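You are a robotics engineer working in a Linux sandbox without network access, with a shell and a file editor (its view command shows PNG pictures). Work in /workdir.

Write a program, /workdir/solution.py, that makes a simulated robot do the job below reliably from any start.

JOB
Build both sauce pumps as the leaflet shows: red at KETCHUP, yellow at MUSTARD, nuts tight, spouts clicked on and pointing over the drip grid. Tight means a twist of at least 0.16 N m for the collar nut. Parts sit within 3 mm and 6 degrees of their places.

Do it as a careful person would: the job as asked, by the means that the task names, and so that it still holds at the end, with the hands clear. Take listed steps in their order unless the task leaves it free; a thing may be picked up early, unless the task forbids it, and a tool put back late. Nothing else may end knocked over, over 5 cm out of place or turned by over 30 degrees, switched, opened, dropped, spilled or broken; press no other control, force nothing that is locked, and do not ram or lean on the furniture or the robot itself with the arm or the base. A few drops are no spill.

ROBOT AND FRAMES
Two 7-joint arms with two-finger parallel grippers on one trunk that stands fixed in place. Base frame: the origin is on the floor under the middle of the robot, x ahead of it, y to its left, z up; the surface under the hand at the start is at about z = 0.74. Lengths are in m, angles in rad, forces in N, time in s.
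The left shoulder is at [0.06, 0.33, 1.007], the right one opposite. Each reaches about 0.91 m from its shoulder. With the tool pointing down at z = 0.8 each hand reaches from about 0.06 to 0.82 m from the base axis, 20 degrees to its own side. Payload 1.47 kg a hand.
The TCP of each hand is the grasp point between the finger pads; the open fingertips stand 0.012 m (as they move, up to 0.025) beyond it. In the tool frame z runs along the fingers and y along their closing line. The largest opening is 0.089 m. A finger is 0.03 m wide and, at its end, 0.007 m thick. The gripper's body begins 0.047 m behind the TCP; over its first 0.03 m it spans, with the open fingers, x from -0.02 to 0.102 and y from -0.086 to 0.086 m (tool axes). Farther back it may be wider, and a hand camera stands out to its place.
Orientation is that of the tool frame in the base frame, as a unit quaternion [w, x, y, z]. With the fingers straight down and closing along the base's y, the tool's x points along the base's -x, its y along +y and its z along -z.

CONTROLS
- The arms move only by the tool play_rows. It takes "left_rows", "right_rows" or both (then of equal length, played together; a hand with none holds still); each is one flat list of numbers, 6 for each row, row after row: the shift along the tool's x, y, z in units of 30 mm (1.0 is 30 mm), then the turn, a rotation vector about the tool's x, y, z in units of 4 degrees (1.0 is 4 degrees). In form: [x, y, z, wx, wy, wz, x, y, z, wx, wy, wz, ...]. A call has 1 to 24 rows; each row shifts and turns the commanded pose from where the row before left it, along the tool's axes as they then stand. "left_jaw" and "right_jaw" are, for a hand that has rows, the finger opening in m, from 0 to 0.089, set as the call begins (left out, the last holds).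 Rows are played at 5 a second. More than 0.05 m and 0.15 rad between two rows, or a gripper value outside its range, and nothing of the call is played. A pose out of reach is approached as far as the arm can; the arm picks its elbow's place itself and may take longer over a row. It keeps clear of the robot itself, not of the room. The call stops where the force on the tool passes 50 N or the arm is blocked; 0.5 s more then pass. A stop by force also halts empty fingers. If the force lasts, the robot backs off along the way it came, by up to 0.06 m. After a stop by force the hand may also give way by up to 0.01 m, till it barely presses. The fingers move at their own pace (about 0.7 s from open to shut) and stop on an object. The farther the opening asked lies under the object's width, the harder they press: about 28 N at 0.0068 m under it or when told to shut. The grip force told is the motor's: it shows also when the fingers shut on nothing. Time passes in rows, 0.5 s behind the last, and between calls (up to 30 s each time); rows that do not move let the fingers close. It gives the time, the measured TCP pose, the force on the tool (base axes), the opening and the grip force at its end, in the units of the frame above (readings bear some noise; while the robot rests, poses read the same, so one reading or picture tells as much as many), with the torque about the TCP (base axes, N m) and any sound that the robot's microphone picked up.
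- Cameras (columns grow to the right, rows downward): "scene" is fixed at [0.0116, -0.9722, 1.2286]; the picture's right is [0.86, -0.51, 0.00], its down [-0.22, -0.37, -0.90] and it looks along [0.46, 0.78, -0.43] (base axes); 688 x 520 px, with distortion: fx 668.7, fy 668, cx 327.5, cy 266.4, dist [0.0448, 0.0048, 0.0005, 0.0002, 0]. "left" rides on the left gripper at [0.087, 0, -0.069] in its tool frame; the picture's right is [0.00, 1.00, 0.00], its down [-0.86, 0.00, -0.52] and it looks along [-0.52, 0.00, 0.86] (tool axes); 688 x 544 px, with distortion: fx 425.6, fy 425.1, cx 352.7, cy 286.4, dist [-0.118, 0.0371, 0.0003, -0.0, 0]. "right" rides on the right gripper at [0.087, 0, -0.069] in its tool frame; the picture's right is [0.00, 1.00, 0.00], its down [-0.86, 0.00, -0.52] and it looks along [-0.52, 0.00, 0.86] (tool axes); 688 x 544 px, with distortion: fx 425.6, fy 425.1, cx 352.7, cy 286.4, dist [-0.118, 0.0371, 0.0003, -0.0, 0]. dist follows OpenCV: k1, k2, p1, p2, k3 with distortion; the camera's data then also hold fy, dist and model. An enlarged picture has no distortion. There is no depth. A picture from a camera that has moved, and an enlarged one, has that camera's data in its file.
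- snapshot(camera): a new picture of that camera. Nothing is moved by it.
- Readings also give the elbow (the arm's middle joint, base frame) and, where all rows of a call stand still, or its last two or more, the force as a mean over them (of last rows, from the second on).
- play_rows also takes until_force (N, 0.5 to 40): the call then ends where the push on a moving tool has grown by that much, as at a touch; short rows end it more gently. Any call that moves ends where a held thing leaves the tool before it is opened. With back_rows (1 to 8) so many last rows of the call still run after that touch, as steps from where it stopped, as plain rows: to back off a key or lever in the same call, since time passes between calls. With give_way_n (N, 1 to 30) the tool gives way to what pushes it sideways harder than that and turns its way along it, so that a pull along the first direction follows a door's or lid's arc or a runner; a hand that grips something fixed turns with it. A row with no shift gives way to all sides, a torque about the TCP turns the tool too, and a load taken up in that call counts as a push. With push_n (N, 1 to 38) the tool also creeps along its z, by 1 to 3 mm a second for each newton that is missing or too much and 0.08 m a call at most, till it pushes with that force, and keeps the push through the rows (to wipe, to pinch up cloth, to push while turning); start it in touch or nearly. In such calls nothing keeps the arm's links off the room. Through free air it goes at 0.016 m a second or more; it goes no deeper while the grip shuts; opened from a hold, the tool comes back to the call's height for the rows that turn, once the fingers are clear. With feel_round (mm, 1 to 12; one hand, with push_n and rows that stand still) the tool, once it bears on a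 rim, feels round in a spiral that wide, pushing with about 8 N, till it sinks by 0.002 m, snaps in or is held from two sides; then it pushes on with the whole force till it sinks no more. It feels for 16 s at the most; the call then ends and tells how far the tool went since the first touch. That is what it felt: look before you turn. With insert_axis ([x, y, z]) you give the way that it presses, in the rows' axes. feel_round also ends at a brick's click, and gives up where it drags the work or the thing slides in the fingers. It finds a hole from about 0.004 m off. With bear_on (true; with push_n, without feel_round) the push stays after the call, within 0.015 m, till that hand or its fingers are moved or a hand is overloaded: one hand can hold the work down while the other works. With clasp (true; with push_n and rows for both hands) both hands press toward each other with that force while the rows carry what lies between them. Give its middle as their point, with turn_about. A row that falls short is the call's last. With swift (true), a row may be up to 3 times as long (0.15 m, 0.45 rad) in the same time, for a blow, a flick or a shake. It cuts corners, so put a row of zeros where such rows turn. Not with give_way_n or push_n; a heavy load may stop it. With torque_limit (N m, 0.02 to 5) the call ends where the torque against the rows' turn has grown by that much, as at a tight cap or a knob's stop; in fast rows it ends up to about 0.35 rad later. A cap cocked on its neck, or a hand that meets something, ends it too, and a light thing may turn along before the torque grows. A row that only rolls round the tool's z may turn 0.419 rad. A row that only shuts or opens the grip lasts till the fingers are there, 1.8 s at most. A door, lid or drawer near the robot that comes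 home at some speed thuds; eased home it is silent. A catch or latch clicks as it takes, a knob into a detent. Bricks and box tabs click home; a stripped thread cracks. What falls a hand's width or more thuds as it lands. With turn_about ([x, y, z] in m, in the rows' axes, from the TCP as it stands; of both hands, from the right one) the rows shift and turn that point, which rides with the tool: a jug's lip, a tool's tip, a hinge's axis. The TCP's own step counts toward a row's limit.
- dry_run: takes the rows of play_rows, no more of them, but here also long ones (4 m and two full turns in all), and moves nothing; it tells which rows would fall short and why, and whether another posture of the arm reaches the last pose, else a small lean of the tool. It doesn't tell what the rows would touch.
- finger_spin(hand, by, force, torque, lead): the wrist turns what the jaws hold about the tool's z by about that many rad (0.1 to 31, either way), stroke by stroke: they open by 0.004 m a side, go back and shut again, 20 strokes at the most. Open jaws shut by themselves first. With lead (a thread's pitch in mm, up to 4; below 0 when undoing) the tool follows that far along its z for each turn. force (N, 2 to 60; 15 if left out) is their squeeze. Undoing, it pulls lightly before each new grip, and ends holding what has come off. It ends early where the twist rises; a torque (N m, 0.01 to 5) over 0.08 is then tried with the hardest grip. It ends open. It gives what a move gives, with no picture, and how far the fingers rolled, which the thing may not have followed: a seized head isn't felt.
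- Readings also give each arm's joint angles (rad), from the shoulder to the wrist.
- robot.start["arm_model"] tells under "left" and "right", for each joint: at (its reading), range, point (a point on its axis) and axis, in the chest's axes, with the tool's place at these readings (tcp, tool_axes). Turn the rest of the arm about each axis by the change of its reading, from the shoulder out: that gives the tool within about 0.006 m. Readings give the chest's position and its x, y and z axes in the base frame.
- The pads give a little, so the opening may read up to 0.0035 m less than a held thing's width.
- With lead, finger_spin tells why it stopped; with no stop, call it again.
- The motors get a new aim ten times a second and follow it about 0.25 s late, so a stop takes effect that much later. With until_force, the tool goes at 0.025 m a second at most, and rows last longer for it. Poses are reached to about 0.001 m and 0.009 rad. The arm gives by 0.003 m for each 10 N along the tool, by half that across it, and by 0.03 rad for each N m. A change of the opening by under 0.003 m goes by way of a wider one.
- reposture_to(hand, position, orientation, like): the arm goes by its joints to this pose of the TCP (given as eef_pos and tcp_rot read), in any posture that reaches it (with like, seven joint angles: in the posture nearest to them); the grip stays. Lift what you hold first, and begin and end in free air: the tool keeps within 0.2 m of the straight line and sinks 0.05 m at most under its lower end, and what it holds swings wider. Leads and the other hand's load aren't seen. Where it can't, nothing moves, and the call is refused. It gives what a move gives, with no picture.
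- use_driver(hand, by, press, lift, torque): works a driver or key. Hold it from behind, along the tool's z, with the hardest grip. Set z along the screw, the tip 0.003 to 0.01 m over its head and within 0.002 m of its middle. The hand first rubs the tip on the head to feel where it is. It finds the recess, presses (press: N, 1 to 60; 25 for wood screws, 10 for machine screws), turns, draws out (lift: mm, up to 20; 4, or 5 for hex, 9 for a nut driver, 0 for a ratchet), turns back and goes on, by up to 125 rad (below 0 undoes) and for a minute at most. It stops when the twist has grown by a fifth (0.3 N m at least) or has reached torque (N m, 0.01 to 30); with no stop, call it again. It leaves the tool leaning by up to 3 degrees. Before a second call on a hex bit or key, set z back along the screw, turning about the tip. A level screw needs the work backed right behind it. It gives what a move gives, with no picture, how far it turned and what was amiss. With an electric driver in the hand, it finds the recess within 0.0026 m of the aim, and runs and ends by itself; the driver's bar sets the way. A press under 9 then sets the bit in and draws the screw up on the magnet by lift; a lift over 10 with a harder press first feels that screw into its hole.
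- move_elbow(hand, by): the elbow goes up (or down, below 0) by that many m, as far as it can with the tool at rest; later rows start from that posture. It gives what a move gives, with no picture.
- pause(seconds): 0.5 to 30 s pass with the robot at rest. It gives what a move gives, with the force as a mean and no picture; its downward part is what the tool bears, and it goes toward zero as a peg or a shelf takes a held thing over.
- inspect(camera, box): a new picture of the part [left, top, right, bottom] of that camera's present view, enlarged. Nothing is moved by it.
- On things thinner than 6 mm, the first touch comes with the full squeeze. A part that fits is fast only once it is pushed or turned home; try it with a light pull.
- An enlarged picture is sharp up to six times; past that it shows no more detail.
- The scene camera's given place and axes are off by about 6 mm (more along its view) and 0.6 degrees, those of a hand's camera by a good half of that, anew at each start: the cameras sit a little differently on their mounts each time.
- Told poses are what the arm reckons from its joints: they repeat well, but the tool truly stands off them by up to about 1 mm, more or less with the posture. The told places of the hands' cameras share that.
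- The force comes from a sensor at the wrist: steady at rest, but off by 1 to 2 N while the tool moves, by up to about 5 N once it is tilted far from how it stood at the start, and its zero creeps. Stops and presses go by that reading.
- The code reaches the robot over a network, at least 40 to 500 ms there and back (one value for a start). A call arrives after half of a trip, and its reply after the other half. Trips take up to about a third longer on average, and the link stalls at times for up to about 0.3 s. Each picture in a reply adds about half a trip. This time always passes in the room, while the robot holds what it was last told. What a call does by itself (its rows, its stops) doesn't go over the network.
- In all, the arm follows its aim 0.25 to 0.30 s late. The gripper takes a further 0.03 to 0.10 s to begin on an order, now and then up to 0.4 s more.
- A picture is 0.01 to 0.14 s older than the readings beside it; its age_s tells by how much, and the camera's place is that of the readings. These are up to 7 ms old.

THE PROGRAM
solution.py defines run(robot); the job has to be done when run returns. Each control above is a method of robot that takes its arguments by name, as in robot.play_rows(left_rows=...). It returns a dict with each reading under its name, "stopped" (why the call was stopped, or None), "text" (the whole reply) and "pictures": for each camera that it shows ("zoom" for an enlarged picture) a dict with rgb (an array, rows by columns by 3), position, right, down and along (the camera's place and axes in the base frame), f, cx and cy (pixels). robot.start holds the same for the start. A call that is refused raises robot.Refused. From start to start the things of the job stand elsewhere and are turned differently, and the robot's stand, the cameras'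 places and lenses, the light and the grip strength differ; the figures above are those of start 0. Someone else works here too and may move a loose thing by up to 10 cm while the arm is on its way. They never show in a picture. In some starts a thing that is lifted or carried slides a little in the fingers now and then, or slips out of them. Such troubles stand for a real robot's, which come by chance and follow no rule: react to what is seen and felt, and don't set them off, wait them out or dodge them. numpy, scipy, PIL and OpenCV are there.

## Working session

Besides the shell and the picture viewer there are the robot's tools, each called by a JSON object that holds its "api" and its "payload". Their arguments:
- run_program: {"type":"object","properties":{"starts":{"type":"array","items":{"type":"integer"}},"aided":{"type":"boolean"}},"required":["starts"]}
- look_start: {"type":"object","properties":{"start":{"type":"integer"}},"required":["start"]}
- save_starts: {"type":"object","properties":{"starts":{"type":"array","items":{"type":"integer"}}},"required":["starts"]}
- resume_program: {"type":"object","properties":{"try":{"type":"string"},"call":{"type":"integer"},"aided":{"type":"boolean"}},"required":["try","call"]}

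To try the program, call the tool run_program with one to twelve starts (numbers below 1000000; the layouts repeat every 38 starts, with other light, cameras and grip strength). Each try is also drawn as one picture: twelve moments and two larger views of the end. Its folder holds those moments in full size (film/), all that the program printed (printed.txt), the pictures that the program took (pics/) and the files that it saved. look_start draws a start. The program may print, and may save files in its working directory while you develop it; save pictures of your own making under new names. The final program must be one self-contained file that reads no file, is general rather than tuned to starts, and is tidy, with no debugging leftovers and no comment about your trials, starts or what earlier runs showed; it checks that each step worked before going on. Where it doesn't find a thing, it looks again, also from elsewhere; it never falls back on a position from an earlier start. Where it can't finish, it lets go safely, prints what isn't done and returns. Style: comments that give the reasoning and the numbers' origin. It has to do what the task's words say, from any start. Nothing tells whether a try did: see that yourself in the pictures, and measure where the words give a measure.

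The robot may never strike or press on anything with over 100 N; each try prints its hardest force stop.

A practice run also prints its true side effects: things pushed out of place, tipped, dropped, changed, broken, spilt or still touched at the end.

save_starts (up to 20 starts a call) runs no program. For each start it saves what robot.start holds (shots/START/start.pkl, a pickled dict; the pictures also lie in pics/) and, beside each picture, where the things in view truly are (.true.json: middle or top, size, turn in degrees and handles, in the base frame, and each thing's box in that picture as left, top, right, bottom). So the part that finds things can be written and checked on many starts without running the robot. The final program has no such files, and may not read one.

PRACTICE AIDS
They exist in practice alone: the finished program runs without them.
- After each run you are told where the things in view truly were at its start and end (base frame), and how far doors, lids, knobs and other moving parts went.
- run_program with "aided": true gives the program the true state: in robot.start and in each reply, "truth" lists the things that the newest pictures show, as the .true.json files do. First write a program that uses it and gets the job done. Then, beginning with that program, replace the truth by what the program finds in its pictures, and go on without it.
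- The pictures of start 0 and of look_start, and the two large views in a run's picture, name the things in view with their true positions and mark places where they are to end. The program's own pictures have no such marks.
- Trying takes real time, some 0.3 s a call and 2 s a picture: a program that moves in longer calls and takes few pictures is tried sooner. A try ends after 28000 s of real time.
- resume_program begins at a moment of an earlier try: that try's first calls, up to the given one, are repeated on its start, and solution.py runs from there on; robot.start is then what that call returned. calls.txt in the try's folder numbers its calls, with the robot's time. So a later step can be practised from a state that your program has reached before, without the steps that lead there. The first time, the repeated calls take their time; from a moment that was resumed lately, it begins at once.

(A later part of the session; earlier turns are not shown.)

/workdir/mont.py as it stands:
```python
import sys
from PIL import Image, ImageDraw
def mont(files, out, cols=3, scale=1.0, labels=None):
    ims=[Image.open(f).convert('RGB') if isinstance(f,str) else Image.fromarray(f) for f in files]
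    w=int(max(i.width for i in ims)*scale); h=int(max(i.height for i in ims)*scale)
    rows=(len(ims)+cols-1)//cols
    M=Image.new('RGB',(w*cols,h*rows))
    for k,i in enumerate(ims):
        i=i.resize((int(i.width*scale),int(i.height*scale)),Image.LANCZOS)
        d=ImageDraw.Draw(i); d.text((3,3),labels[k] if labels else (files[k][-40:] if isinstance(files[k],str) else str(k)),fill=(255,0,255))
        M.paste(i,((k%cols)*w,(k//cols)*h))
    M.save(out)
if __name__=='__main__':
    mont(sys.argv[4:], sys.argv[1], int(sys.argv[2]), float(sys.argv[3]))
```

```bash
cd /workdir; cat src/i_job.py
```

```text
# ---------------------------------------------------------------- the job

# The leaflet's steps in their order.  on: what the part is centred on.  Then the height of its
# foot over the table where it can first touch, where the fingers let go, and where it rests.
# Ball and spring are let go at the cylinder's mouth, which is narrower than a finger.
Step = namedtuple('Step', 'on entry release rest')
STEPS = {
    'grid': Step('stand', 66, 8, 8),
    'jar': Step('stand', 66, 8, 8),
    'lid': Step('jar', 108, 101, 101),
    'cylinder': Step('lid', 123, 31, 31),
    'ball': Step('cylinder', 143, 143.5, 35),
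    'spring': Step('cylinder', 143, 110.5, 36.5),
    'plunger': Step('cylinder', 143, 92, 92),
    'nut': Step('plunger', 192, 143.5, 135),
    'ring': Step('plunger', 192, 148.5, 148.5),
    'spout': Step('plunger', 192, 180, 180),
}
NUT_HOME = TABLE + 0.1295  # the nut's foot once it is screwed down
NUT_PITCH = 0.002
PATIENCE = 6               # setbacks at one step before it is given up
PATIENCE = 3  #DBG
TIGHT = 0.18               # N m; the task's 0.16 and the wrist sensor's noise


class Pump:
    def __init__(self, colour, x):
        self.colour, self.x = colour, x  # its well's place along the stand
        self.parts = {}


class Job(Worker):
    def __init__(self, robot):
        super().__init__(robot)
        self.pumps, self.done, self.last_seen = [], [], None

    @property
    def stand(self):
        return self.bench.all('stand')[0]

    def read_labels(self, views):
        """KETCHUP is printed on red and MUSTARD on yellow, on the wall in front of each well."""
        stand, votes = self.stand.pose, 0
        for look_again in (False, True):
            if look_again:
                front = stand @ [0, -0.2, 0]
                views = self.overlook(min(self.hands, key=lambda h: apart(h.shoulder, front)), *front[:2], 0.35)
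            for side in (-1, 1):
                label = stand @ (lattice(side * WELL_X + spread(36, 4), [-31], [37, 46, 55]) * MM)
                for view in self.bench.views_of(views, label.mean(0) - 0.004 * stand.R[:, 1]):
                    rgb = view.colours(label)
                    votes += side * (is_colour('red', rgb).sum() - is_colour('yellow', rgb).sum())
            log('labels', votes)  #DBG
            if abs(votes) > 30:
                self.pumps = [Pump('red', np.sign(votes) * WELL_X), Pump('yellow', -np.sign(votes) * WELL_X)]
                return
        raise Setback('the labels on the stand could not be read')

    def seat(self, kind, pump, height):
        """A part's pose at that height over its seat: on what it goes into, as last measured."""
        stand, base = self.stand.pose, pump.parts.get(STEPS[kind].on)
        point = stand @ (np.array([0, RECESS_Y, 0] if kind == 'grid' else [pump.x, WELL_Y, 0]) * MM)
        R = stand.R @ turn(-np.pi / 2 * UP) if kind == 'spout' else stand.R
        return Pose(base.pose @ (base.shape.height * UP) if base else point, R).at_height(TABLE + height * MM)

    def goal(self, kind, pump):
        step = STEPS[kind]
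        return Place(self.seat(kind, pump, step.release), (step.entry - step.release + 14) * MM)

    def loose(self, kind, colour=None):
        return [t for t in self.bench.all(kind) if not t.pump and t.colour in (None, colour or t.colour)]

    # Taking and setting down.

    def pick(self, thing, route):
        hand, grip = route.hand, GRIPS[thing.kind]
        if not self.measure(hand, thing, (thing.pose @ spun(route.first_spin) @ route.grasp).R):
            self.forget(thing)
            raise Setback(f'the {thing} is not where it was seen')
        pose = thing.pose @ spun(route.first_spin) @ route.grasp
        above = pose.shifted((thing.shape.height - grip.tips[0] * MM + 0.01) * UP)
        self.go(hand, above, route.opening)
        if hand.lower(pose) and hand.pose.p[2] > pose.p[2] + 0.0025:
            hand.move(above)
            raise Setback(f'the fingers met something at the {thing}')
        hand.set_jaw(0.0)
        if abs(hand.width - grip.width * MM) > 0.003:
            hand.set_jaw(route.opening)
            hand.move(above)
            raise Setback(f'the fingers did not close on the {thing}')
        # The fingers centre the part along their closing line; along the pads it stays put.
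        hand.hold = hand.pose.inverse() @ thing.pose @ spun(route.first_spin)
        hand.hold.p[1] = route.grasp.inverse().p[1]
        hand.thing = thing
        self.bench.things.remove(thing)
        self.memorise(hand)
        hand.move(hand.target.shifted(0.035 * UP))  # clear of the trays' rims and holders

    def let_go(self, hand, opening):
        thing, hand.thing = hand.thing, None
        thing.pose = hand.pose @ hand.hold
        self.bench.things.append(thing)
        hand.set_jaw(opening)
        hand.move(hand.target.shifted((thing.shape.height - GRIPS[thing.kind].tips[0] * MM + 0.012) * UP))

    def forget(self, thing):
        self.bench.things.remove(thing)
        self.last_seen = thing.pose.p

    def set_down(self, hand, pose, opening):
        """Stand the held part at a free place."""
        thing = hand.thing
        self.go(hand, pose.shifted(0.035 * UP) @ hand.hold.inverse())
        self.gauge(hand)
        goal = pose @ hand.hold.inverse()
        hand.move(goal.shifted(0.02 * UP))
        hand.lower(goal.shifted(-0.0015 * UP), 3.0)
        self.let_go(hand, opening)
        thing.pose = pose

    def foresee(self, kind):
        """A planner for the table as it will be once that step is done."""
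        kinds = list(STEPS)[:list(STEPS).index(kind) + 1]
        built = [Thing(k, self.seat(k, pump, STEPS[k].rest)) for k in kinds for pump in self.pumps]
        return Planner(Bench([t for t in self.bench.things if t.kind not in kinds] + built), self.hands)

    def hemmed_in(self, steps):
        """A part to move now, because the growing pumps will make it, or one behind it, hard to reach."""
        for kind in steps:
            later = self.foresee(kind)
            for thing in self.loose(kind):
                then = later.route(thing, Place(thing.pose), None)
                if not then or then.cost > 2.5:
                    now = self.planner.route(thing, Place(thing.pose), None)
                    if now and (not then or now.cost < then.cost - 1):
                        return thing
                    if not then and (other := self.planner.blocker(thing)):
                        return other

    def relay(self, thing, pump):
        """Move a part to where a hand can take it in a way that suits its seat."""
        pump = next((p for p in self.pumps if p.colour == thing.colour), pump)
        plan = self.planner.relay(thing, self.goal(thing.kind, pump), self.foresee(thing.kind))
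        if not plan:
            raise Setback(f'no hand can move the {thing}')
        _, spot, route = plan
        log(f'RELAY {thing}', thing.pose, '->', spot.pose, route.hand.side, route.grasp, round(plan[0], 2))  #DBG
        self.pick(thing, route)
        self.set_down(route.hand, spot.pose @ spun(route.last_spin), route.opening)

    # Building.

    def insert(self, pump, route):
        """Measure what the held part goes into, and lower it there."""
        hand, kind = route.hand, route.hand.thing.kind
        step, spin = STEPS[kind], spun(route.last_spin)
        base = pump.parts.get(step.on, self.stand)
        for _ in range(3 if hand.likeness else 1):  # a part that can't be gauged is better gripped anew
            seat = self.seat(kind, pump, step.entry) @ spin
            if not self.measure(hand, base, (seat @ route.grasp).R, seat.p if kind != 'grid' else seat.at_height(0.755).p):
                raise Setback(f'the {base} is not where it was seen')
            self.gauge(hand)
            goal = self.goal(kind, pump)
            home = goal.pose @ spin @ hand.hold.inverse()
            self.go(hand, home.shifted(goal.rise * UP))
            log('  above', hand.pose @ hand.hold, versus(hand.thing, hand.pose @ hand.hold))  #DBG
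            hand.clicked = False
            if self.press_home(hand, hand.aimed(home)):
                for force in (10.0, 20.0) if kind == 'spout' else ():
                    if not hand.clicked:
                        hand.lower(hand.target.shifted(-0.01 * UP), force, 0.01)
                return self.centre(hand, pump)
            hand.move(hand.target.at_height(home.p[2] + goal.rise))
        raise Setback(f'the {hand.thing} does not go in')

    def press_home(self, hand, home):
        """Down to the pose.  Where the part catches, the wrist feels on which side; it is lifted
        clear and tried a little further over.  Sliding would only drag the loose parts below along."""
        kind, goal = hand.thing.kind, home
        beyond = {'ball': 0.0, 'spring': 0.0, 'nut': 0.008, 'spout': 0.006}.get(kind, 0.0015)
        sense = 1 if STEPS[kind].on == 'plunger' else -1  # a hole goes toward what it bears on, a peg away
        for attempt in range(10):
            hand.follow([], still=4)
            idle = hand.force, hand.moment
            hand.lower(goal.shifted(-beyond * UP), 3.0, 0.014 if attempt else 0.032)
            left = hand.pose.p[2] - home.p[2]
            if left < 0.002:
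                log(f'  depth left {left * 1e3:.1f} after {attempt}', ((hand.pose.p - home.p) * 1e3)[:2].round(1))  #DBG
                return True
            hand.follow([hand.target.shifted(-0.001 * UP)], still=4)
            side = np.cross(UP, hand.torque_about((hand.pose @ hand.hold).p, *idle))
            log(f'  caught {left * 1e3:.1f}', ((hand.pose.p - home.p) * 1e3)[:2].round(1), (hand.force - idle[0]).round(1), (side / (hand.force - idle[0])[2] * 1e3)[:2].round())  #DBG
            goal = Pose(hand.target.p + sense * 0.0008 * unit(side), home.R).at_height(home.p[2])
            clear = hand.target.p[2] + 0.007  # the cylinder's nose goes 4 mm in before it catches
            hand.follow([hand.target.at_height(clear), goal.at_height(clear)], still=0)
        return False

    def centre(self, hand, pump):
        """Jar, lid and cylinder each have 1.5 mm of play; keep that from adding up."""
        off = (self.seat('jar', pump, 0).p - (hand.pose @ hand.hold).p) * [1, 1, 0]
        if hand.thing.kind not in ('grid', 'ball', 'spring') and np.linalg.norm(off) > 0.001:
            hand.lower(hand.target.shifted(off), 3.0, 0.005)

    def look_into(self, hand, pump):
        """What lies in a pump's cylinder.  From above, the ball is a plain disc with a glint over
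        twice as bright as the floor round it; the spring, mirrored in that disc, mottles it."""
        mouth = self.seat('ball', pump, STEPS['ball'].entry)
        R = aim(hand.bearing(mouth.p), CAMERA_TILT)
        self.go(hand, Pose(mouth.p + 0.17 * UP - R @ CAMERA, R))
        view = hand.look(mouth.p + lattice([-0.02, 0.02], [-0.02, 0.02], [0]))
        ball = self.seat('ball', pump, STEPS['ball'].rest + 8).p
        core, disc, floor = (view.colours(ball + np.kron(np.linspace(*radii, 12)[:, None], level(np.arange(90) * np.pi / 45)) * MM).mean(1)
                             for radii in ((0, 3), (3.5, 6), (9.8, 10.8)))
        glint, mottling = np.percentile(core, 99) / np.median(floor), np.ptp(np.percentile(disc, [10, 90])) / np.median(disc)
        log(f'  bore c{view.number} glint {glint:.2f} disc {np.median(disc) / np.median(floor):.2f} mottling {mottling:.2f}'); note(kind='bore', pose=mouth, what='bore')  #DBG
        return [] if glint < 1.5 else ['ball'] if mottling < 0.22 else ['ball', 'spring']

    def check_seat(self, hand, thing, pump):
        """Whether a picture, from here or from another side, shows the part where it belongs."""
        seat = self.seat(thing.kind, pump, STEPS[thing.kind].rest)
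        if thing.kind in ('ball', 'spring'):
            thing.pose = seat
            return thing.kind in self.look_into(hand, pump)
        for R in (hand.pose.R, aim(hand.bearing(seat.p) - np.copysign(1.0, -hand.roll(hand.pose)), 0.2)):
            thing.pose = seat
            seen = self.measure(hand, thing, R)
            log('  seat', seen, ((thing.pose.p - seat.p) * 1e3).round(1), 'well', ((thing.pose.p - self.seat('jar', pump, 0).p) * 1e3)[:2].round(1), round(np.degrees(wrap(thing.pose.yaw - seat.yaw)), 1))  #DBG
            if seen and apart(thing.pose.p, seat.p) < 0.005 and abs(wrap(thing.pose.yaw - seat.yaw)) < 0.07:
                if thing.kind == 'cylinder': pump.parts['cylinder'] = thing; self.look_into(hand, pump); del pump.parts['cylinder']  #DBG
                return True
        return False

    def choose(self, kind, pump):
        """The loose part that is the handiest for this pump, and its route if there is a direct one."""
        others = [p for p in self.pumps if p is not pump and kind not in p.parts and kind != 'grid']
        options = []
        for thing in self.loose(kind, pump.colour):
            route = self.planner.route(thing, Place(thing.pose), self.goal(kind, pump), GRIPS[kind].lean)
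            cost = route.cost if route else 5.0
            for other in others if not thing.colour else ():  # mind what that leaves for the other pump
                rival = self.planner.route(thing, Place(thing.pose), self.goal(kind, other), GRIPS[kind].lean)
                cost -= rival.cost if rival else 5.0
            options.append((cost, thing, route))
        if not options:
            raise Setback(f'no {kind} was found')
        return min(options, key=lambda option: option[0])[1:]

    def fit_part(self, kind, pump):
        if kind in ('jar', 'cylinder', 'plunger') and not any(kind in p.parts for p in self.pumps):  # these add height
            while thing := self.hemmed_in(list(STEPS)[list(STEPS).index(kind) + 1:]):
                self.relay(thing, pump)
        thing, route = self.choose(kind, pump)
        if not route:
            reachable = self.planner.route(thing, Place(thing.pose), None)
            return self.relay(thing if reachable else self.planner.blocker(thing) or thing, pump)
        log(f'ROUTE {thing}', thing.pose, route.hand.side, route.grasp, f'cost {route.cost:.2f} opening {route.opening}')  #DBG
        self.pick(thing, route)
        self.insert(pump, route)
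        self.let_go(route.hand, route.opening)
        if not self.check_seat(route.hand, thing, pump):
            self.forget(thing)
            raise Setback(f'the {thing} is not on its seat')
        thing.pump, pump.parts[kind] = pump, thing

    # The collar nut.  The cylinder is not keyed to the lid and turns along unless it is pressed
    # down, and the nut slides in a grip from 20 N on.  So the fingertips turn it from on top.

    def strokes(self, nut):
        """A hand, and the longest clockwise run of poses in which its fingertips stand on the nut."""
        top = nut.pose @ (nut.shape.height * UP)
        for tilt in (0.0, 0.1, 0.2, 0.3, 0.45):
            for hand in sorted(self.hands, key=lambda h: apart(h.shoulder, top)):
                room, runs = self.planner.room(hand, 0.029, nut, nut.pose), [[]]
                for heading in hand.bearing(top) + np.arange(1.7, -1.7, -0.14):
                    R = aim(heading, tilt)
                    pose = Pose(top - R @ [-0.015 * (tilt > 0), 0, fingertip(0.029)], R)
                    if hand.reaches(pose.shifted(0.01 * UP)) and room(pose) > 0.005:
                        runs[-1].append(pose)
                    else:
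                        runs.append([])
                if max(map(len, runs)) > 10:
                    return hand, max(runs, key=len)
        raise Setback('no hand has room to turn the nut')

    def twist(self, hand, start, angles, pushes):
        """One stroke under a push.  Gives the nut's height at its end and the twist then felt."""
        idle = hand.force, hand.moment
        if not hand.lower(start.shifted(-0.02 * UP), 3.0):
            raise Setback('the fingertips did not find the nut')
        touch = hand.target
        for push in pushes:
            # A push bends the arm outward; give way by its 1.3 N/mm so as not to shove the stand.
            sideways_force = (hand.force - idle[0]) * [1, 1, 0]
            hand.follow([hand.target.shifted(np.clip(sideways_force / 1300, -0.004, 0.004))], still=2, push_n=push)
        tips = np.array([-0.015 * (start.R[2, 0] > 0.05), 0, fingertip(hand.width)])
        hand.follow([hand.target.turned(-a * UP, hand.target @ tips) for a in angles], still=0, push_n=pushes[-1])
        axis = hand.pose @ tips
        felt = hand.torque_about(axis, *idle)[2]
        # The push has taken the command about 0.7 mm deeper for each newton; unbend the same way.
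        hand.target = hand.target.shifted(-0.0007 * pushes[-1] * UP)
        end = touch.turned(-angles[-1] * UP, touch @ tips)
        hand.follow(between(hand.target, end, 0.01) + [end.shifted(0.01 * UP)])
        if hand.stopped:
            hand.move(end.shifted(0.01 * UP))
        log(f'  stroke foot {axis[2] - 0.019:.4f} twist {felt:.3f}', axis, [(t['name'][-3:], t['centre'], t['yaw']) for t in TRUTH if apart(np.array(t['centre']), axis) < 0.02 and t['name'][-3:] in ('nut', 'der', 'lid')])  #DBG
        return axis[2] - SHAPES['nut'].height, felt

    def tighten(self, pump):
        nut = pump.parts['nut']
        hand, poses = self.strokes(nut)
        start, foot, sweep = poses[0], nut.pose.p[2], 0.14 * (len(poses) - 1)
        log('NUT', hand.side, start, sweep)  #DBG
        self.go(hand, start.shifted(0.055 * UP), 0.029)  # over the plunger's rod
        hand.move(start.shifted(0.012 * UP))
        axis, before, down, pressed = nut.pose.p, np.inf, False, 0
        for _ in range(int(45 / sweep)):  # it is down after three turns; allow for seven
            hover = start.shifted((foot - nut.pose.p[2] + 0.008) * UP)
            back = (hover.yaw - hand.target.yaw + 0.5) % (2 * np.pi) - 0.5
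            hand.follow([hover.turned(-a * UP, axis) for a in np.linspace(back, 0, int(abs(back) / 0.13) + 2)])
            if down:
                foot, felt = self.twist(hand, hover, np.arange(1, 25) * 0.04, (12, 24, 36, 36))
                pressed += felt > TIGHT
            else:
                foot, felt = self.twist(hand, hover, np.arange(1, len(poses)) * 0.14, (12, 12))
                stalled = before - foot < 0.5 * NUT_PITCH * sweep / (2 * np.pi)
                before, down = foot, foot < NUT_HOME + 0.003 * stalled
            if pressed == 2:
                break
        hand.move(hand.target.shifted(0.055 * UP))
        nut.pose = nut.pose.at_height(foot)
        if pressed < 2:
            raise Setback('the nut does not come tight')
        nut.pose = nut.pose.at_height(NUT_HOME)
        pump.parts['tight nut'] = nut
        self.follow_stand(hand)
        self.measure(hand, nut, hand.pose.R)
        log('  off the well', ((nut.pose.p - self.seat('jar', pump, 0).p) * 1e3).round(1))  #DBG

    def follow_stand(self, hand):
        """The stand stands loose, and all that is built goes where it goes."""
        before, recess = self.stand.pose, self.seat('grid', self.pumps[0], 15).p
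        if self.measure(hand, self.stand, aim(hand.bearing(recess), 0.4), recess):
            for thing in self.bench.things:
                if thing.pump:
                    thing.pose = self.stand.pose @ before.inverse() @ thing.pose

    # Going on after a setback.

    def empty_hands(self):
        for hand in self.hands:
            if hand.thing and hand.width < 0.5 * GRIPS[hand.thing.kind].width * MM:
                hand.thing, self.last_seen = None, hand.pose.p
                hand.move(hand.target.shifted(0.03 * UP))
            if hand.thing:
                opening = GRIPS[hand.thing.kind].openings[-1] * MM
                hand.thing.pose = hand.pose @ hand.hold
                for spot in self.planner.spots(hand.thing, hand.pose.p):
                    spin = self.planner.best_spin(hand, hand.thing, spot, hand.hold.inverse(), opening)[1]
                    if spin is not None:
                        self.set_down(hand, spot.pose @ spun(spin), opening)
                        break

    def recover(self):
        self.empty_hands()
        if self.last_seen is not None:
            near, self.last_seen = self.last_seen, None
            self.search(near)

    def achieve(self, name, pump, action, *arguments):
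        """Repeat an action until the pump has that part.  A round may only clear the way."""
        log(f'STEP {name} {pump.colour} c{CALLS[0]} cpu {time.process_time():.0f} wall {time.time() - T0:.0f}'); checkpoint(self)  #DBG
        setbacks = 0
        for _ in range(15):
            if name in pump.parts or setbacks == PATIENCE:
                break
            try:
                self.recover()
                action(*arguments)
            except Setback as setback:
                log('SETBACK', setback)  #DBG
                print(f'{name} of the {pump.colour} pump: {setback}')
                setbacks += 1
        if name not in pump.parts:
            raise Setback(f'gave up on the {name} of the {pump.colour} pump')

    def build(self):
        if not self.pumps:
            views = self.take_stock()
            if self.bench.missing():
                self.search()
            if not self.bench.all('stand'):
                raise Setback('the stand was not found')
            self.read_labels(views)
        for kind in STEPS:
            for pump in self.pumps[:1] if kind == 'grid' else self.pumps:
                self.achieve(kind, pump, self.fit_part, kind, pump)
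                if kind == 'nut':
                    self.achieve('tight nut', pump, self.tighten, pump)


def checkpoint(job):  #DBG
    plain = lambda t: dict(kind=t.kind, p=t.pose.p, R=t.pose.R, colour=t.colour, pump=t.pump and t.pump.colour, solids=[(s.pose.p, s.pose.R, s.half, s.is_round) for s in t.shape.solids] if t.kind in ('tray', 'leaflet') else None)  #DBG
    pickle.dump(dict(calls=CALLS[0], things=[plain(t) for t in job.bench.things], pumps=[(p.colour, p.x, list(p.parts)) for p in job.pumps], mounts=[h.mount for h in job.hands], parked=[h.side for h in job.parked]), open(f'state{CALLS[0]}.pkl', 'wb'))  #DBG
def restore(job, S):  #DBG
    CALLS[0] = S['calls']; job.pumps = [Pump(c, x) for c, x, _ in S['pumps']]; job.parked = [h for h in job.hands if h.side in S['parked']]  #DBG
    for h, m in zip(job.hands, S['mounts']): h.mount = m  #DBG
    for d in S['things']:  #DBG
        t = Thing(d['kind'], Pose(d['p'], d['R']), d['colour'], d['solids'] and Shape([Solid(Pose(p, R), h, r) for p, R, h, r in d['solids']], [])); job.bench.things.append(t)  #DBG
        for p, (_, _, names) in zip(job.pumps, S['pumps']):  #DBG
            if d['pump'] == p.colour: t.pump = p; p.parts.update({n: t for n in names if n.split()[-1] == t.kind})  #DBG
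RESUME = None  #DBG
def run(robot):
    if RESUME:  #DBG
        robot.start = pickle.load(open(RESUME.rsplit('/', 1)[0] + '/start.pkl', 'rb'))  #DBG
    pickle.dump(dict(robot.start), open('start.pkl', 'wb'))  #DBG
    job = Job(robot)
    if RESUME:  #DBG
        restore(job, pickle.load(open(RESUME, 'rb'))); r = job.hands[0].call('pause', seconds=0.5); job.hands[1].read(r)  #DBG
    try:
        job.build()
        print('Both pumps are built.')
    except Setback as setback:
        print(f'Not done: {setback}.')
    except Exception: log(traceback.format_exc()); return  #DBG
    try:
        job.empty_hands()
        for hand in job.hands:
            job.park(hand)
    except Setback as setback:
        print(f'The hands are not put away: {setback}.')
    log('END', [list(p.parts) for p in job.pumps], f'cpu {time.process_time():.0f}')  #DBG
```

```bash
cd /workdir; ls; ls runs; ls dev; cat dev/off2.py dev/show.py dev/sub.py dev/x1.py; ls runs/028_start4 | head -50; nproc; free -g
```

```text
__pycache__
dev
log.txt
mont.py
pics
runs
shots
solution.py
src
start0
tmp.png
v
002_start0
003_start0
004_start0
005_start0
006_start0
006_start10
006_start17
007_start0
008_start0
008_start17
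009_start0
010_start0
011_start0
012_start0
013_start0
014_start0
015_start0
016_start0
017_start0
018_start0
019_start0
020_start0
021_start0
021_start1
021_start10
021_start17
021_start18
021_start2
021_start3
021_start4
021_start5
021_start6
021_start7
021_start9
022_start0
022_start2
022_start9
023_start9
024_start1
024_start11
024_start13
024_start14
024_start17
024_start3
024_start5
024_start9
025_start9
026_start9
027_start1
027_start11
027_start13
027_start2
028_start11
028_start4
028_start6
028_start7
029_start4
030_start4
avg.pkl
base.py
cal1.py
core0.py
d0_left.npy
d0_right.npy
e1.py
e10.py
e11.py
e12.py
e13.py
e14.py
e15.py
e16.py
e17.py
e2.py
e3.py
e4.py
e5.py
e6.py
e7.py
e8.py
e9.py
lay.py
lg.sh
log.txt
m1.py
mk.sh
mounts.pkl
mounts46.35.pkl
mounts46.5.pkl
mv.py
off.py
off2.py
show.py
sub.py
t1.py
t10.py
t11.py
t12.py
t13.py
t14.py
t15.py
t16.py
t17.py
t18.py
t19.py
t2.py
t20.py
t21.py
t22.py
t3.py
t4.py
t5.py
t6.py
t7.py
t8.py
t9.py
tools.py
vis0.py
x0.py
x1.py
import glob, json, sys, os, re
sys.path.insert(0,'/workdir')
from mont import mont
os.chdir('/workdir')
for f in sorted(glob.glob('/workdir/src/*.py')): exec(compile(open(f).read(),f,'exec'))
def log(*a): print(*a)
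STARTS=[0,1,2,3,4,5,6,7,9,10,17,18]
M0={'right':np.array([0.739,-0.783,-5.96,3.4842,-5.8495,-3.3948])*1e-3,'left':np.array([-1.3492,0.9469,7.3325,1.8042,1.0737,0.5131])*1e-3}
def loadv(f,mount=None):
    d=pickle.load(open(f,'rb'))
    if 'picture' in d:
        d['picture']['rgb']=cv2.imdecode(d['picture']['rgb'],1)
        v=View(d['picture'],d['mount'] if mount is None else mount); p,R,w=d['tool']; v.note=d.get('note')
    else:
        pos,ax=d['told']
        v=View(dict(rgb=cv2.imdecode(d['rgb'],1),position=pos,right=ax[:,0],down=ax[:,1],along=ax[:,2],f=d['f'][0],fy=d['f'][1],cx=d['c'][0],cy=d['c'][1],dist=d['dist']),np.zeros(6) if mount is None else mount)
        p,R,w=d['tool']
    v.tool=Pose(p,R); v.width=w; v.cover(finger_solids(w),v.tool); v.name=os.path.basename(f); v.side='left' if 'left' in v.name else 'right'
    return v
def runviews(s,pat='',run='021'): return [loadv(f) for f in sorted(glob.glob(f'/workdir/runs/{run}_start{s}/v*.pkl')) if re.search(pat,os.path.basename(f))]
def runtruth(s,run='021'): return pickle.load(open(f'/workdir/runs/{run}_start{s}/truth.pkl','rb'))
def tfoot(t): return np.r_[t['centre'][:2], t['centre'][2]-t['size'][2]/2]
def draw(v,items,k=1,img=None):
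    img=cv2.resize(v.rgb,None,fx=k,fy=k,interpolation=cv2.INTER_CUBIC) if img is None else img
    for shape,pose in items:
        for u,w in v.project(shape.outline(pose,v.eye)[:,:3]):
            if abs(u)<2000 and abs(w)<2000: cv2.circle(img,(int(round(((u+.5)*k-.5)*8)),int(round(((w+.5)*k-.5)*8))),5,(255,0,255),-1,cv2.LINE_AA,3)
    return img
def residuals(v,shape,pose):
    eye=pose.inverse()@v.eye; out=[]
    for e in shape.edges[:6]+[s.flanks(eye) for s in shape.flanks]:
        e=shape.visible(e,eye)
        if len(e)<3: out.append('-'); continue
        E=np.c_[pose@e[:,:3],e[:,3:]@pose.R.T]
        found,n,hit,clear=find_edges(v,E,3); px=v.project(E[:,:3])
        rad=unit(e[:,:3]*[1,1,0])@pose.R.T
        g=((v.project(E[:,:3]+1e-3*rad)-px)*n).sum(1); miss=((found-px)*n).sum(1)
        m=hit&(np.abs(g)>0.5)
        out.append(f'{np.median(miss[m]/g[m]):+.2f}±{np.std(miss[m]/g[m]):.2f}({m.sum()}/{clear.sum()})' if m.sum()>2 else '-')
    return ' '.join(out)
def calviews(s,pat=''):
    M=pickle.load(open('/workdir/dev/mounts.pkl','rb')); vs=runviews(s,pat)
    for v in vs: v.remount(M[s,v.side])
    return vs
def rect(views,pose,hx,hy,z,res):
    xs,ys=spread(hx,res),spread(hy,res)[::-1]
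    G=pose@np.stack(list(np.meshgrid(xs,ys))+[np.full((len(ys),len(xs)),z)],-1); tot=0; W=1e-6
    for v in views:
        rgb,ok=v.sample(v.project(G)); w=(ok*np.exp(-(apart(G,v.eye)/0.2)**2))[...,None]; tot=tot+rgb*w; W=W+w
    return tot/W
def ruler(img,hx,hy,res,step=0.01):
    img=np.ascontiguousarray(np.clip(img,0,255).astype(np.uint8)); H,W=img.shape[:2]
    for x in spread(hx,step):
        u=int(round(W//2+x/res)); cv2.line(img,(u,0),(u,6),(255,0,255),1)
        if round(x/step)%2==0: cv2.putText(img,str(round(x*1e3)),(u-10,18),0,0.35,(255,0,255))
    for y in spread(hy,step):
        w=int(round(H//2-y/res)); cv2.line(img,(0,w),(6,w),(255,0,255),1)
        if round(y/step)%2==0: cv2.putText(img,str(round(y*1e3)),(8,w+4),0,0.35,(255,0,255))
    return img
def tune(make,par,cases,leeway=[.01,.01,0,0,0,.05],iters=4,span=3,prior=1.0):
    """cases: (views,pose). make(**par)->Shape. Joint GN on params with per-case planar pose."""
    names=list(par); x=np.array([par[n] for n in names],float); x0=x.copy(); poses=[c[1] for c in cases]
    def rows(S,eye): return np.concatenate(S.edges+[s.flanks(eye) for s in S.flanks])
    for it in range(iters):
        S=make(**dict(zip(names,x))); Sd=[make(**dict(zip(names,x+1e-6*d))) for d in np.eye(len(x))]
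        H=np.eye(len(x))/prior**2; g=(x0-x)/prior**2; Q=[]
        for i,(vs,_) in enumerate(cases):
            poses[i],q=fit(vs,S,poses[i],leeway); P=poses[i]; Q.append(np.sort(q)[-2:].mean())
            n=len(x); Hc=np.zeros((n+6,n+6)); gc=np.zeros(n+6); Hc[n:,n:]=np.diag(1/(np.array(leeway)+1e-7)**2)
            for v in vs:
                eye=P.inverse()@v.eye; e=rows(S,eye); vis=~np.any([s.hides(e[:,:3],eye) for s in S.solids],0)
                E=np.c_[P@e[:,:3],e[:,3:]@P.R.T][vis]; f,nn,hit,_=find_edges(v,E,span if it<2 else 2); px=v.project(E[:,:3]); miss=((f-px)*nn).sum(1)
                J=[]
                for s2 in Sd:
                    e2=rows(s2,eye); J.append(((v.project(P@e2[vis,:3])-px)*nn).sum(1)/1e-6 if len(e2)==len(e) else 0*miss)
                J+=[((v.project(E[:,:3]+1e-5*m)-px)*nn).sum(1)/1e-5 for m in list(np.eye(3))+[np.cross(a,E[:,:3]-P.p) for a in np.eye(3)]]
                J=np.stack(J,1); w=hit/(1+(miss/(1.0 if it<2 else .6))**2); Hc+=J.T@(J*w[:,None]); gc+=J.T@(w*miss)
            K=Hc[:n,n:]@np.linalg.inv(Hc[n:,n:]); H+=Hc[:n,:n]-K@Hc[n:,:n]; g+=gc[:n]-K@gc[n:]
        x=x+np.linalg.solve(H,g)
    print(' '.join(f'{n}={a:.2f}±{s:.2f}' for n,a,s in zip(names,x,np.sqrt(np.diag(np.linalg.inv(H))))),'q',np.round(np.percentile(Q,[0,50,100]),2))
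    return dict(zip(names,x)),poses
_SH={}
def rundir(run): return run if str(run).startswith('/') else (glob.glob(f'/workdir/runs/{run}') + glob.glob(f'/workdir/runs/{run}*'))[0]
def shots(run):
    d=rundir(run)
    if d not in _SH: _SH[d]={s['call']:s for s in pickle.load(open(d+'/shots.pkl','rb'))}
    return _SH[d]
def shot(run,call):
    d=rundir(run); s=shots(run)[call]; fs=sorted([f for f in glob.glob(f'{d}/pics/*.png') if not os.path.basename(f).startswith('000')],key=lambda f:int(os.path.basename(f).split('_')[0])); f=fs[list(shots(run)).index(call)-len(shots(run))]
    P=json.load(open(f[:-4]+'.json')); P['rgb']=cv2.imread(f)[...,::-1].copy()
    v=View(P,s['mount']); v.tool=Pose(*s['tool'][:2]); v.width=s['tool'][2]; v.cover(finger_solids(v.width),v.tool); v.s=s; v.side=s['side']; v.number=call
    return v
def loadstate(run,call):
    S=pickle.load(open(f'{rundir(run)}/state{call}.pkl','rb'))
    class R: start=pickle.load(open(f'{rundir(run)}/start.pkl','rb'))
    job=Job(R); restore(job,S); return job
exec(open('/workdir/dev/off2.py').read())
ims=[]
for a in sys.argv[1:]:
    run,c=a.split(':'); v=shot(run,int(c.rstrip('b'))); s=v.s
    P=Pose(*s['before' if c.endswith('b') else 'pose']) if 'pose' in s else None
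    im=draw(v,[(SHAPES[s['kind']],P)] if P and s['kind'] in SHAPES else []); im=cv2.resize(im,None,fx=0.66,fy=0.66,interpolation=cv2.INTER_AREA); cv2.putText(im,a,(2,12),0,0.45,(255,0,255)); ims.append(im)
while len(ims)%3: ims.append(ims[0]*0)
cv2.imwrite('v/a.png',np.vstack([np.hstack(ims[i:i+3]) for i in range(0,len(ims),3)])[...,::-1])
def sub(f,*pairs):
    f='/workdir/src/'+f; s=open(f).read()
    for a,b in pairs:
        assert a in s,(f,a)
        s=s.replace(a,b)
    open(f,'w').write(s)
def cut(f,a,b,new):
    f='/workdir/src/'+f; s=open(f).read(); i=s.index(a); j=s.index(b,i) if b else len(s)
    open(f,'w').write(s[:i]+new+s[j:])

real_press = Job.press_home
chance = np.random.default_rng(1)
def press_home(self, hand, home):
    kind = hand.thing.kind
    top = hand.target
    if kind == 'cylinder':
        for k in range(4):
            r = hand.call('pause', seconds=0.5) if k < 2 else hand.follow([], still=4); log('noise', hand.force, hand.moment)
    for k in range({'cylinder': 4, 'ball': 0, 'spout': 0}.get(kind, 2)):
        off = 0.0022 * level(chance.uniform(0, 7)); log('XX', kind, off * 1e3)
        hand.move(top.shifted(off))
        real_press(self, hand, home.shifted(off).at_height(max(home.p[2], top.p[2] - 0.04)))
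        hand.move(hand.target.at_height(top.p[2]))
    off = 0.0022 * level(chance.uniform(0, 7)) * (kind != 'ball'); log('XX last', kind, off * 1e3)
    hand.move(top.shifted(off))
    return real_press(self, hand, home.shifted(off))
Job.press_home = press_home
real_build = Job.build
def build(self):
    self.pumps = self.pumps[:1]
    Job.tighten = lambda self, pump: pump.parts.update({'tight nut': pump.parts['nut']})
    real_build(self)
Job.build = build
calls.txt
film
film.png
log.txt
pics
printed.txt
shots.pkl
solution.py
start.pkl
state1025.pkl
state107.pkl
state211.pkl
state243.pkl
state273.pkl
state302.pkl
state508.pkl
state540.pkl
state562.pkl
state583.pkl
state612.pkl
state635.pkl
state666.pkl
state698.pkl
state728.pkl
state78.pkl
state814.pkl
state845.pkl
state931.pkl
state965.pkl
state994.pkl
2
               total        used        free      shared  buff/cache   available
Mem:               3           0           3           0           0           3
Swap:              0           0           0
```

View /workdir/start0/pics/000_scene.png

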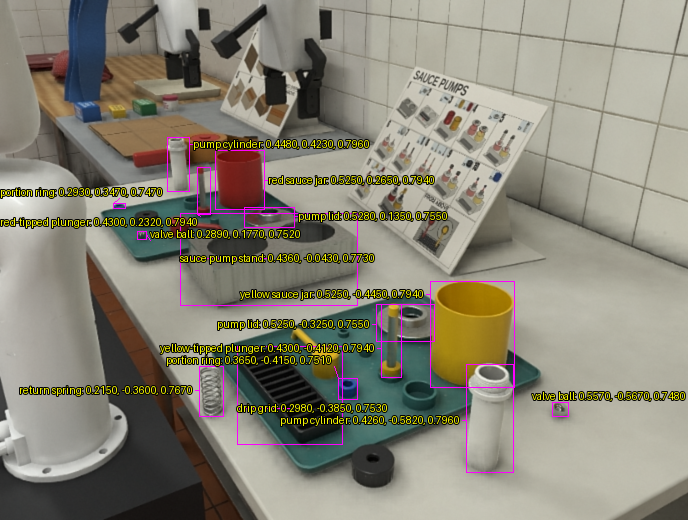

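```bash
cd /workdir; for r in 027_start1 027_start2 027_start11 027_start13 028_start4 028_start7 028_start11 028_start6; do echo == $r; grep -E '^STEP|depth left|SETBACK|  above|caught' runs/$r/log.txt | awk '/^STEP/{printf "\n%s %s: ", $2,$3} /above/{for(i=1;i<=NF;i++) if($i=="TRUTH"){printf "(%s %s %s) ", $(i+1),$(i+2),$(i+3)}} /caught/{n++} /depth left/{printf "OK%s ", $5} /SETBACK/{printf "SB "}' | grep -v -E 'ball|tight' | tr '\n' '|' | sed 's/  */ /g' | cut -c1-1100; echo; done
```

```text
== 027_start1
|grid red: ([ 0.1 -1.4) OK0. OK0. OK0. OK0.7 |jar red: ([ 0.1 -0.5) OK0. OK0. OK0.7 |jar yellow: ([ 0.5 -0.7) OK0. |lid red: ([-0.6 -1.1 -0.2]) OK0. |lid yellow: ([ 0.5 -0.2) OK0. |cylinder red: ([-0.2 -0.8 0.2]) OK0. OK0. OK0.7 OK0.4 OK1.1 OK-0.7 OK0. OK2.5 OK0.9 OK-2.2 OK1.9 OK1.6 OK2.2 OK-0.9 OK0.4 ([-0.6 -0.1 0.4]) OK0. OK0. OK0.7 OK0.4 |cylinder yellow: ([-0.7 0. 0.3]) OK0. |spring red: ([-0.7 -0.6 0.2]) OK0. |spring yellow: ([-0.5 0.7 1.4]) OK0. |plunger red: ([-0. 0.1 -0.) OK0. |plunger yellow: ([-0.7 -1.2 -0.5]) OK0. |nut red: OK0. |nut yellow: OK0. |ring red: ([1.2 0.4 2.4]) OK0. OK0. OK0.7 |ring yellow: ([-0.7 0.6 -0.1]) OK0. |spout red: OK0. |spout yellow: OK0. OK0. OK0.7 OK0.4 |

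== 027_start2
|grid red: ([ 1. -2.1) OK0. |jar red: ([ 0.8 -0.2) OK0. |jar yellow: ([ 0.9 -0.7) OK0. |lid red: ([ 0.7 -0.7) OK0. |lid yellow: ([ 1.5 -1.1) OK0. |cylinder red: ([ 1.7 -0.) OK0. OK0. OK0.7 OK0.4 OK1.1 OK-0.7 OK0. OK2.5 OK0.9 OK-2.2 OK1.9 OK1.6 OK2.2 OK-0.9 OK0.4 ([ 0.6 -0.4) OK0. |cylinder yellow: ([ 0.9 -0.9) OK0. |spring red: ([ 1. -0.1) OK0. |spring yellow: ([ 0.1 -0.7) OK0. |plunger red: ([ 0.2 -0.3) OK0. |plunger yellow: ([ 1.1 -1.2) OK0. |nut red: OK0. |nut yellow: OK0. |ring red: ([-0.4 -1.9 -1.6]) OK0. OK0. |ring yellow: ([ 1.2 -1.3) OK0. |spout red: OK0. |spout yellow: OK0. |

== 027_start11
|grid red: ([-0.1 0.2 0.6]) OK0. |jar red: ([ 0.8 -0.1) OK0. |jar yellow: ([0.4 0. 0.4]) OK0. |lid red: ([0.4 0.6 0.2]) OK0. OK0. OK0.7 |lid yellow: ([-0.6 0.2 0.1]) OK0. OK0. OK0.7 OK0.4 OK1.1 |cylinder red: ([-0.1 1.1 0.5]) OK0. |cylinder yellow: ([0.2 0.3 0.6]) OK0. OK0. OK0.7 OK0.4 OK1.1 |spring red: ([-0.2 -0.3 1.) OK0. OK0. |spring yellow: ([-0.8 -0.7 -0.4]) OK0. OK0. OK0.7 OK0.4 OK1.1 OK-0.7 OK0. OK2.5 OK0.9 OK-2.2 OK1.9 OK1.6 OK2.2 OK-0.9 OK0.4 ([-2.7 -0.5 -0.1]) OK0. OK0. OK0.7 OK0.4 OK1.1 OK-0.7 OK0. OK2.5 OK0.9 OK-2.2 OK1.9 OK1.6 OK2.2 OK-0.9 OK0.4 SB ([-0.8 -0.3 -0.) OK0. OK0. |plunger red: ([-1.1 -0.2 -1.4]) OK0. |plunger yellow: ([ 0.1 -0.4) OK0. |nut red: OK0. |

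== 027_start13
|grid red: ([-0.9 0.1 0.4]) OK0. |jar red: ([-0.7 -0. -0.1]) OK0. |jar yellow: ([-0.5 -0.4 -0.4]) OK0. |lid red: ([-0.3 0.2 0.3]) OK0. |lid yellow: ([-0.9 -0.2 0.2]) OK0. |cylinder red: ([0. 0.9 0.1]) OK0. |cylinder yellow: ([-1.1 0.3 0.9]) OK0. |spring red: ([-1.3 0.9 0.9]) OK0. |spring yellow: SB SB |

== 028_start4
|grid red: ([-0.1 -0.7 0.5]) OK0. |jar red: ([ 1.4 -0.) OK0. OK0. OK0.5 OK0.7 OK1.2 OK-1.2 OK0.9 OK-0.5 ([1.5 0.6 0.6]) OK0. OK0. OK0.5 OK0.7 OK1.2 OK-1.2 OK0.9 OK-0.5 OK0. OK2.5 OK-0.7 OK1. OK1.4 OK1.9 OK-1.9 OK2.1 OK2.3 OK0.7 |jar yellow: ([ 1.1 -0.5) OK0. |lid red: ([ 0.1 -0.1) OK0. |lid yellow: ([ 0.6 -0.9) OK0. |cylinder red: ([0.6 0.9 0.6]) OK0. OK0. OK0.5 OK0.7 OK1.2 OK-1.2 OK0.9 OK-0.5 ([ 0.3 0.9) OK0. OK0. OK0.5 OK0.7 OK1.2 OK-1.2 OK0.9 OK-0.5 OK0. OK2.5 OK-0.7 OK1. OK1.4 OK1.9 OK-1.9 OK2.1 OK2.3 OK0.7 OK-2.5 ([-1. 1.3 0.1]) OK0. OK0. OK0.5 OK0.7 OK1.2 OK-1.2 OK0.9 OK-0.5 OK0. OK2.5 OK-0.7 OK1. OK1.4 OK1.9 OK-1.9 OK2.1 OK2.3 OK0.7 OK-2.5 SB ([ 0.9 -0.1) OK0. OK0. OK0.5 OK0.7 OK1.2 OK-1.2 OK0. OK0.5 OK0.7 OK1.2 |cylinder yellow: ([0.5 0. 0.4]) OK0. |spring red: ([-0.2 -1.8 0.7]) OK0. OK0. OK0.5 |spring yellow: ([-0.6 -1.5 0.7]) OK0. |plunger red: ([ 0.7 -0.8) OK0. |plunger yellow: ([-0.2 -0.1 -0.2]) OK0. |nut red: OK0. |nut yellow: OK0. |ring red: ([ 0.4 0.6) OK0. |ring yellow: ([ 0.1 -1.4) OK0. |spout red: OK0. |spout yellow: OK0. |

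== 028_start7
|grid red: ([-0.3 0.3 1.4]) OK0. |jar red: ([-0.1 -0. 0.1]) OK0. |jar yellow: ([0.2 0.1 0.3]) OK0. |lid red: ([ 0.4 -0.8) OK0. |lid yellow: ([-1.1 -0.3 0.1]) OK0. |cylinder red: ([0.8 0.1 0.2]) OK0. |cylinder yellow: ([-0.2 -0.6 0.1]) OK0. OK0. OK0.5 OK0.7 OK1.2 OK-1.2 OK0.9 |spring red: ([-1.5 0.4 1.) OK0. OK0. |spring yellow: ([-1.1 0.2 0.5]) OK0. |plunger red: ([ 0.2 -0.3) OK0. |plunger yellow: ([-0.5 0.1 0.2]) OK0. |nut red: ([-0.3 -0.5 0.) OK0. |nut yellow: ([ 20. 116.1) OK0. |ring red: SB SB ([ 0.5 -0.2) OK0. |ring yellow: ([-0.3 -0.2 -0.5]) OK0. |spout red: OK0. |spout yellow: OK0. |

== 028_start11
|grid red: SB ([-1.4 -0.6 0.1]) OK0. |jar red: ([ 0.4 0.4) OK0. |jar yellow: ([ 0.4 -0.2) OK0. |lid red: ([-0.1 -0.3 0.8]) OK0. OK0. OK0.5 |lid yellow: ([-0.3 -0.2 -0.) OK0. |cylinder red: ([-0.1 1.2 -0.1]) OK0. OK0. OK0.5 |cylinder yellow: ([-0.3 -0.1 0.3]) OK0. OK0. OK0.5 OK0.7 OK1.2 |spring red: ([-0.4 -0.7 1.) OK0. |spring yellow: ([-1.4 -0.5 0.1]) OK0. |plunger red: ([-1.4 -0.1 4.1]) OK0. OK0. |plunger yellow: ([0.5 0.2 0.5]) OK0. |nut red: OK0. |nut yellow: SB OK0. |ring red: ([-0. -0.1 -0.1]) OK0. |ring yellow: ([ 0.2 -0.3) OK0. |spout red: OK0. |spout yellow: OK0. |

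== 028_start6
|grid red: ([-2.6 -0.4 1.4]) OK0. OK0. OK0.5 OK0.7 OK1.2 OK-1.2 OK0.9 SB SB SB |
```

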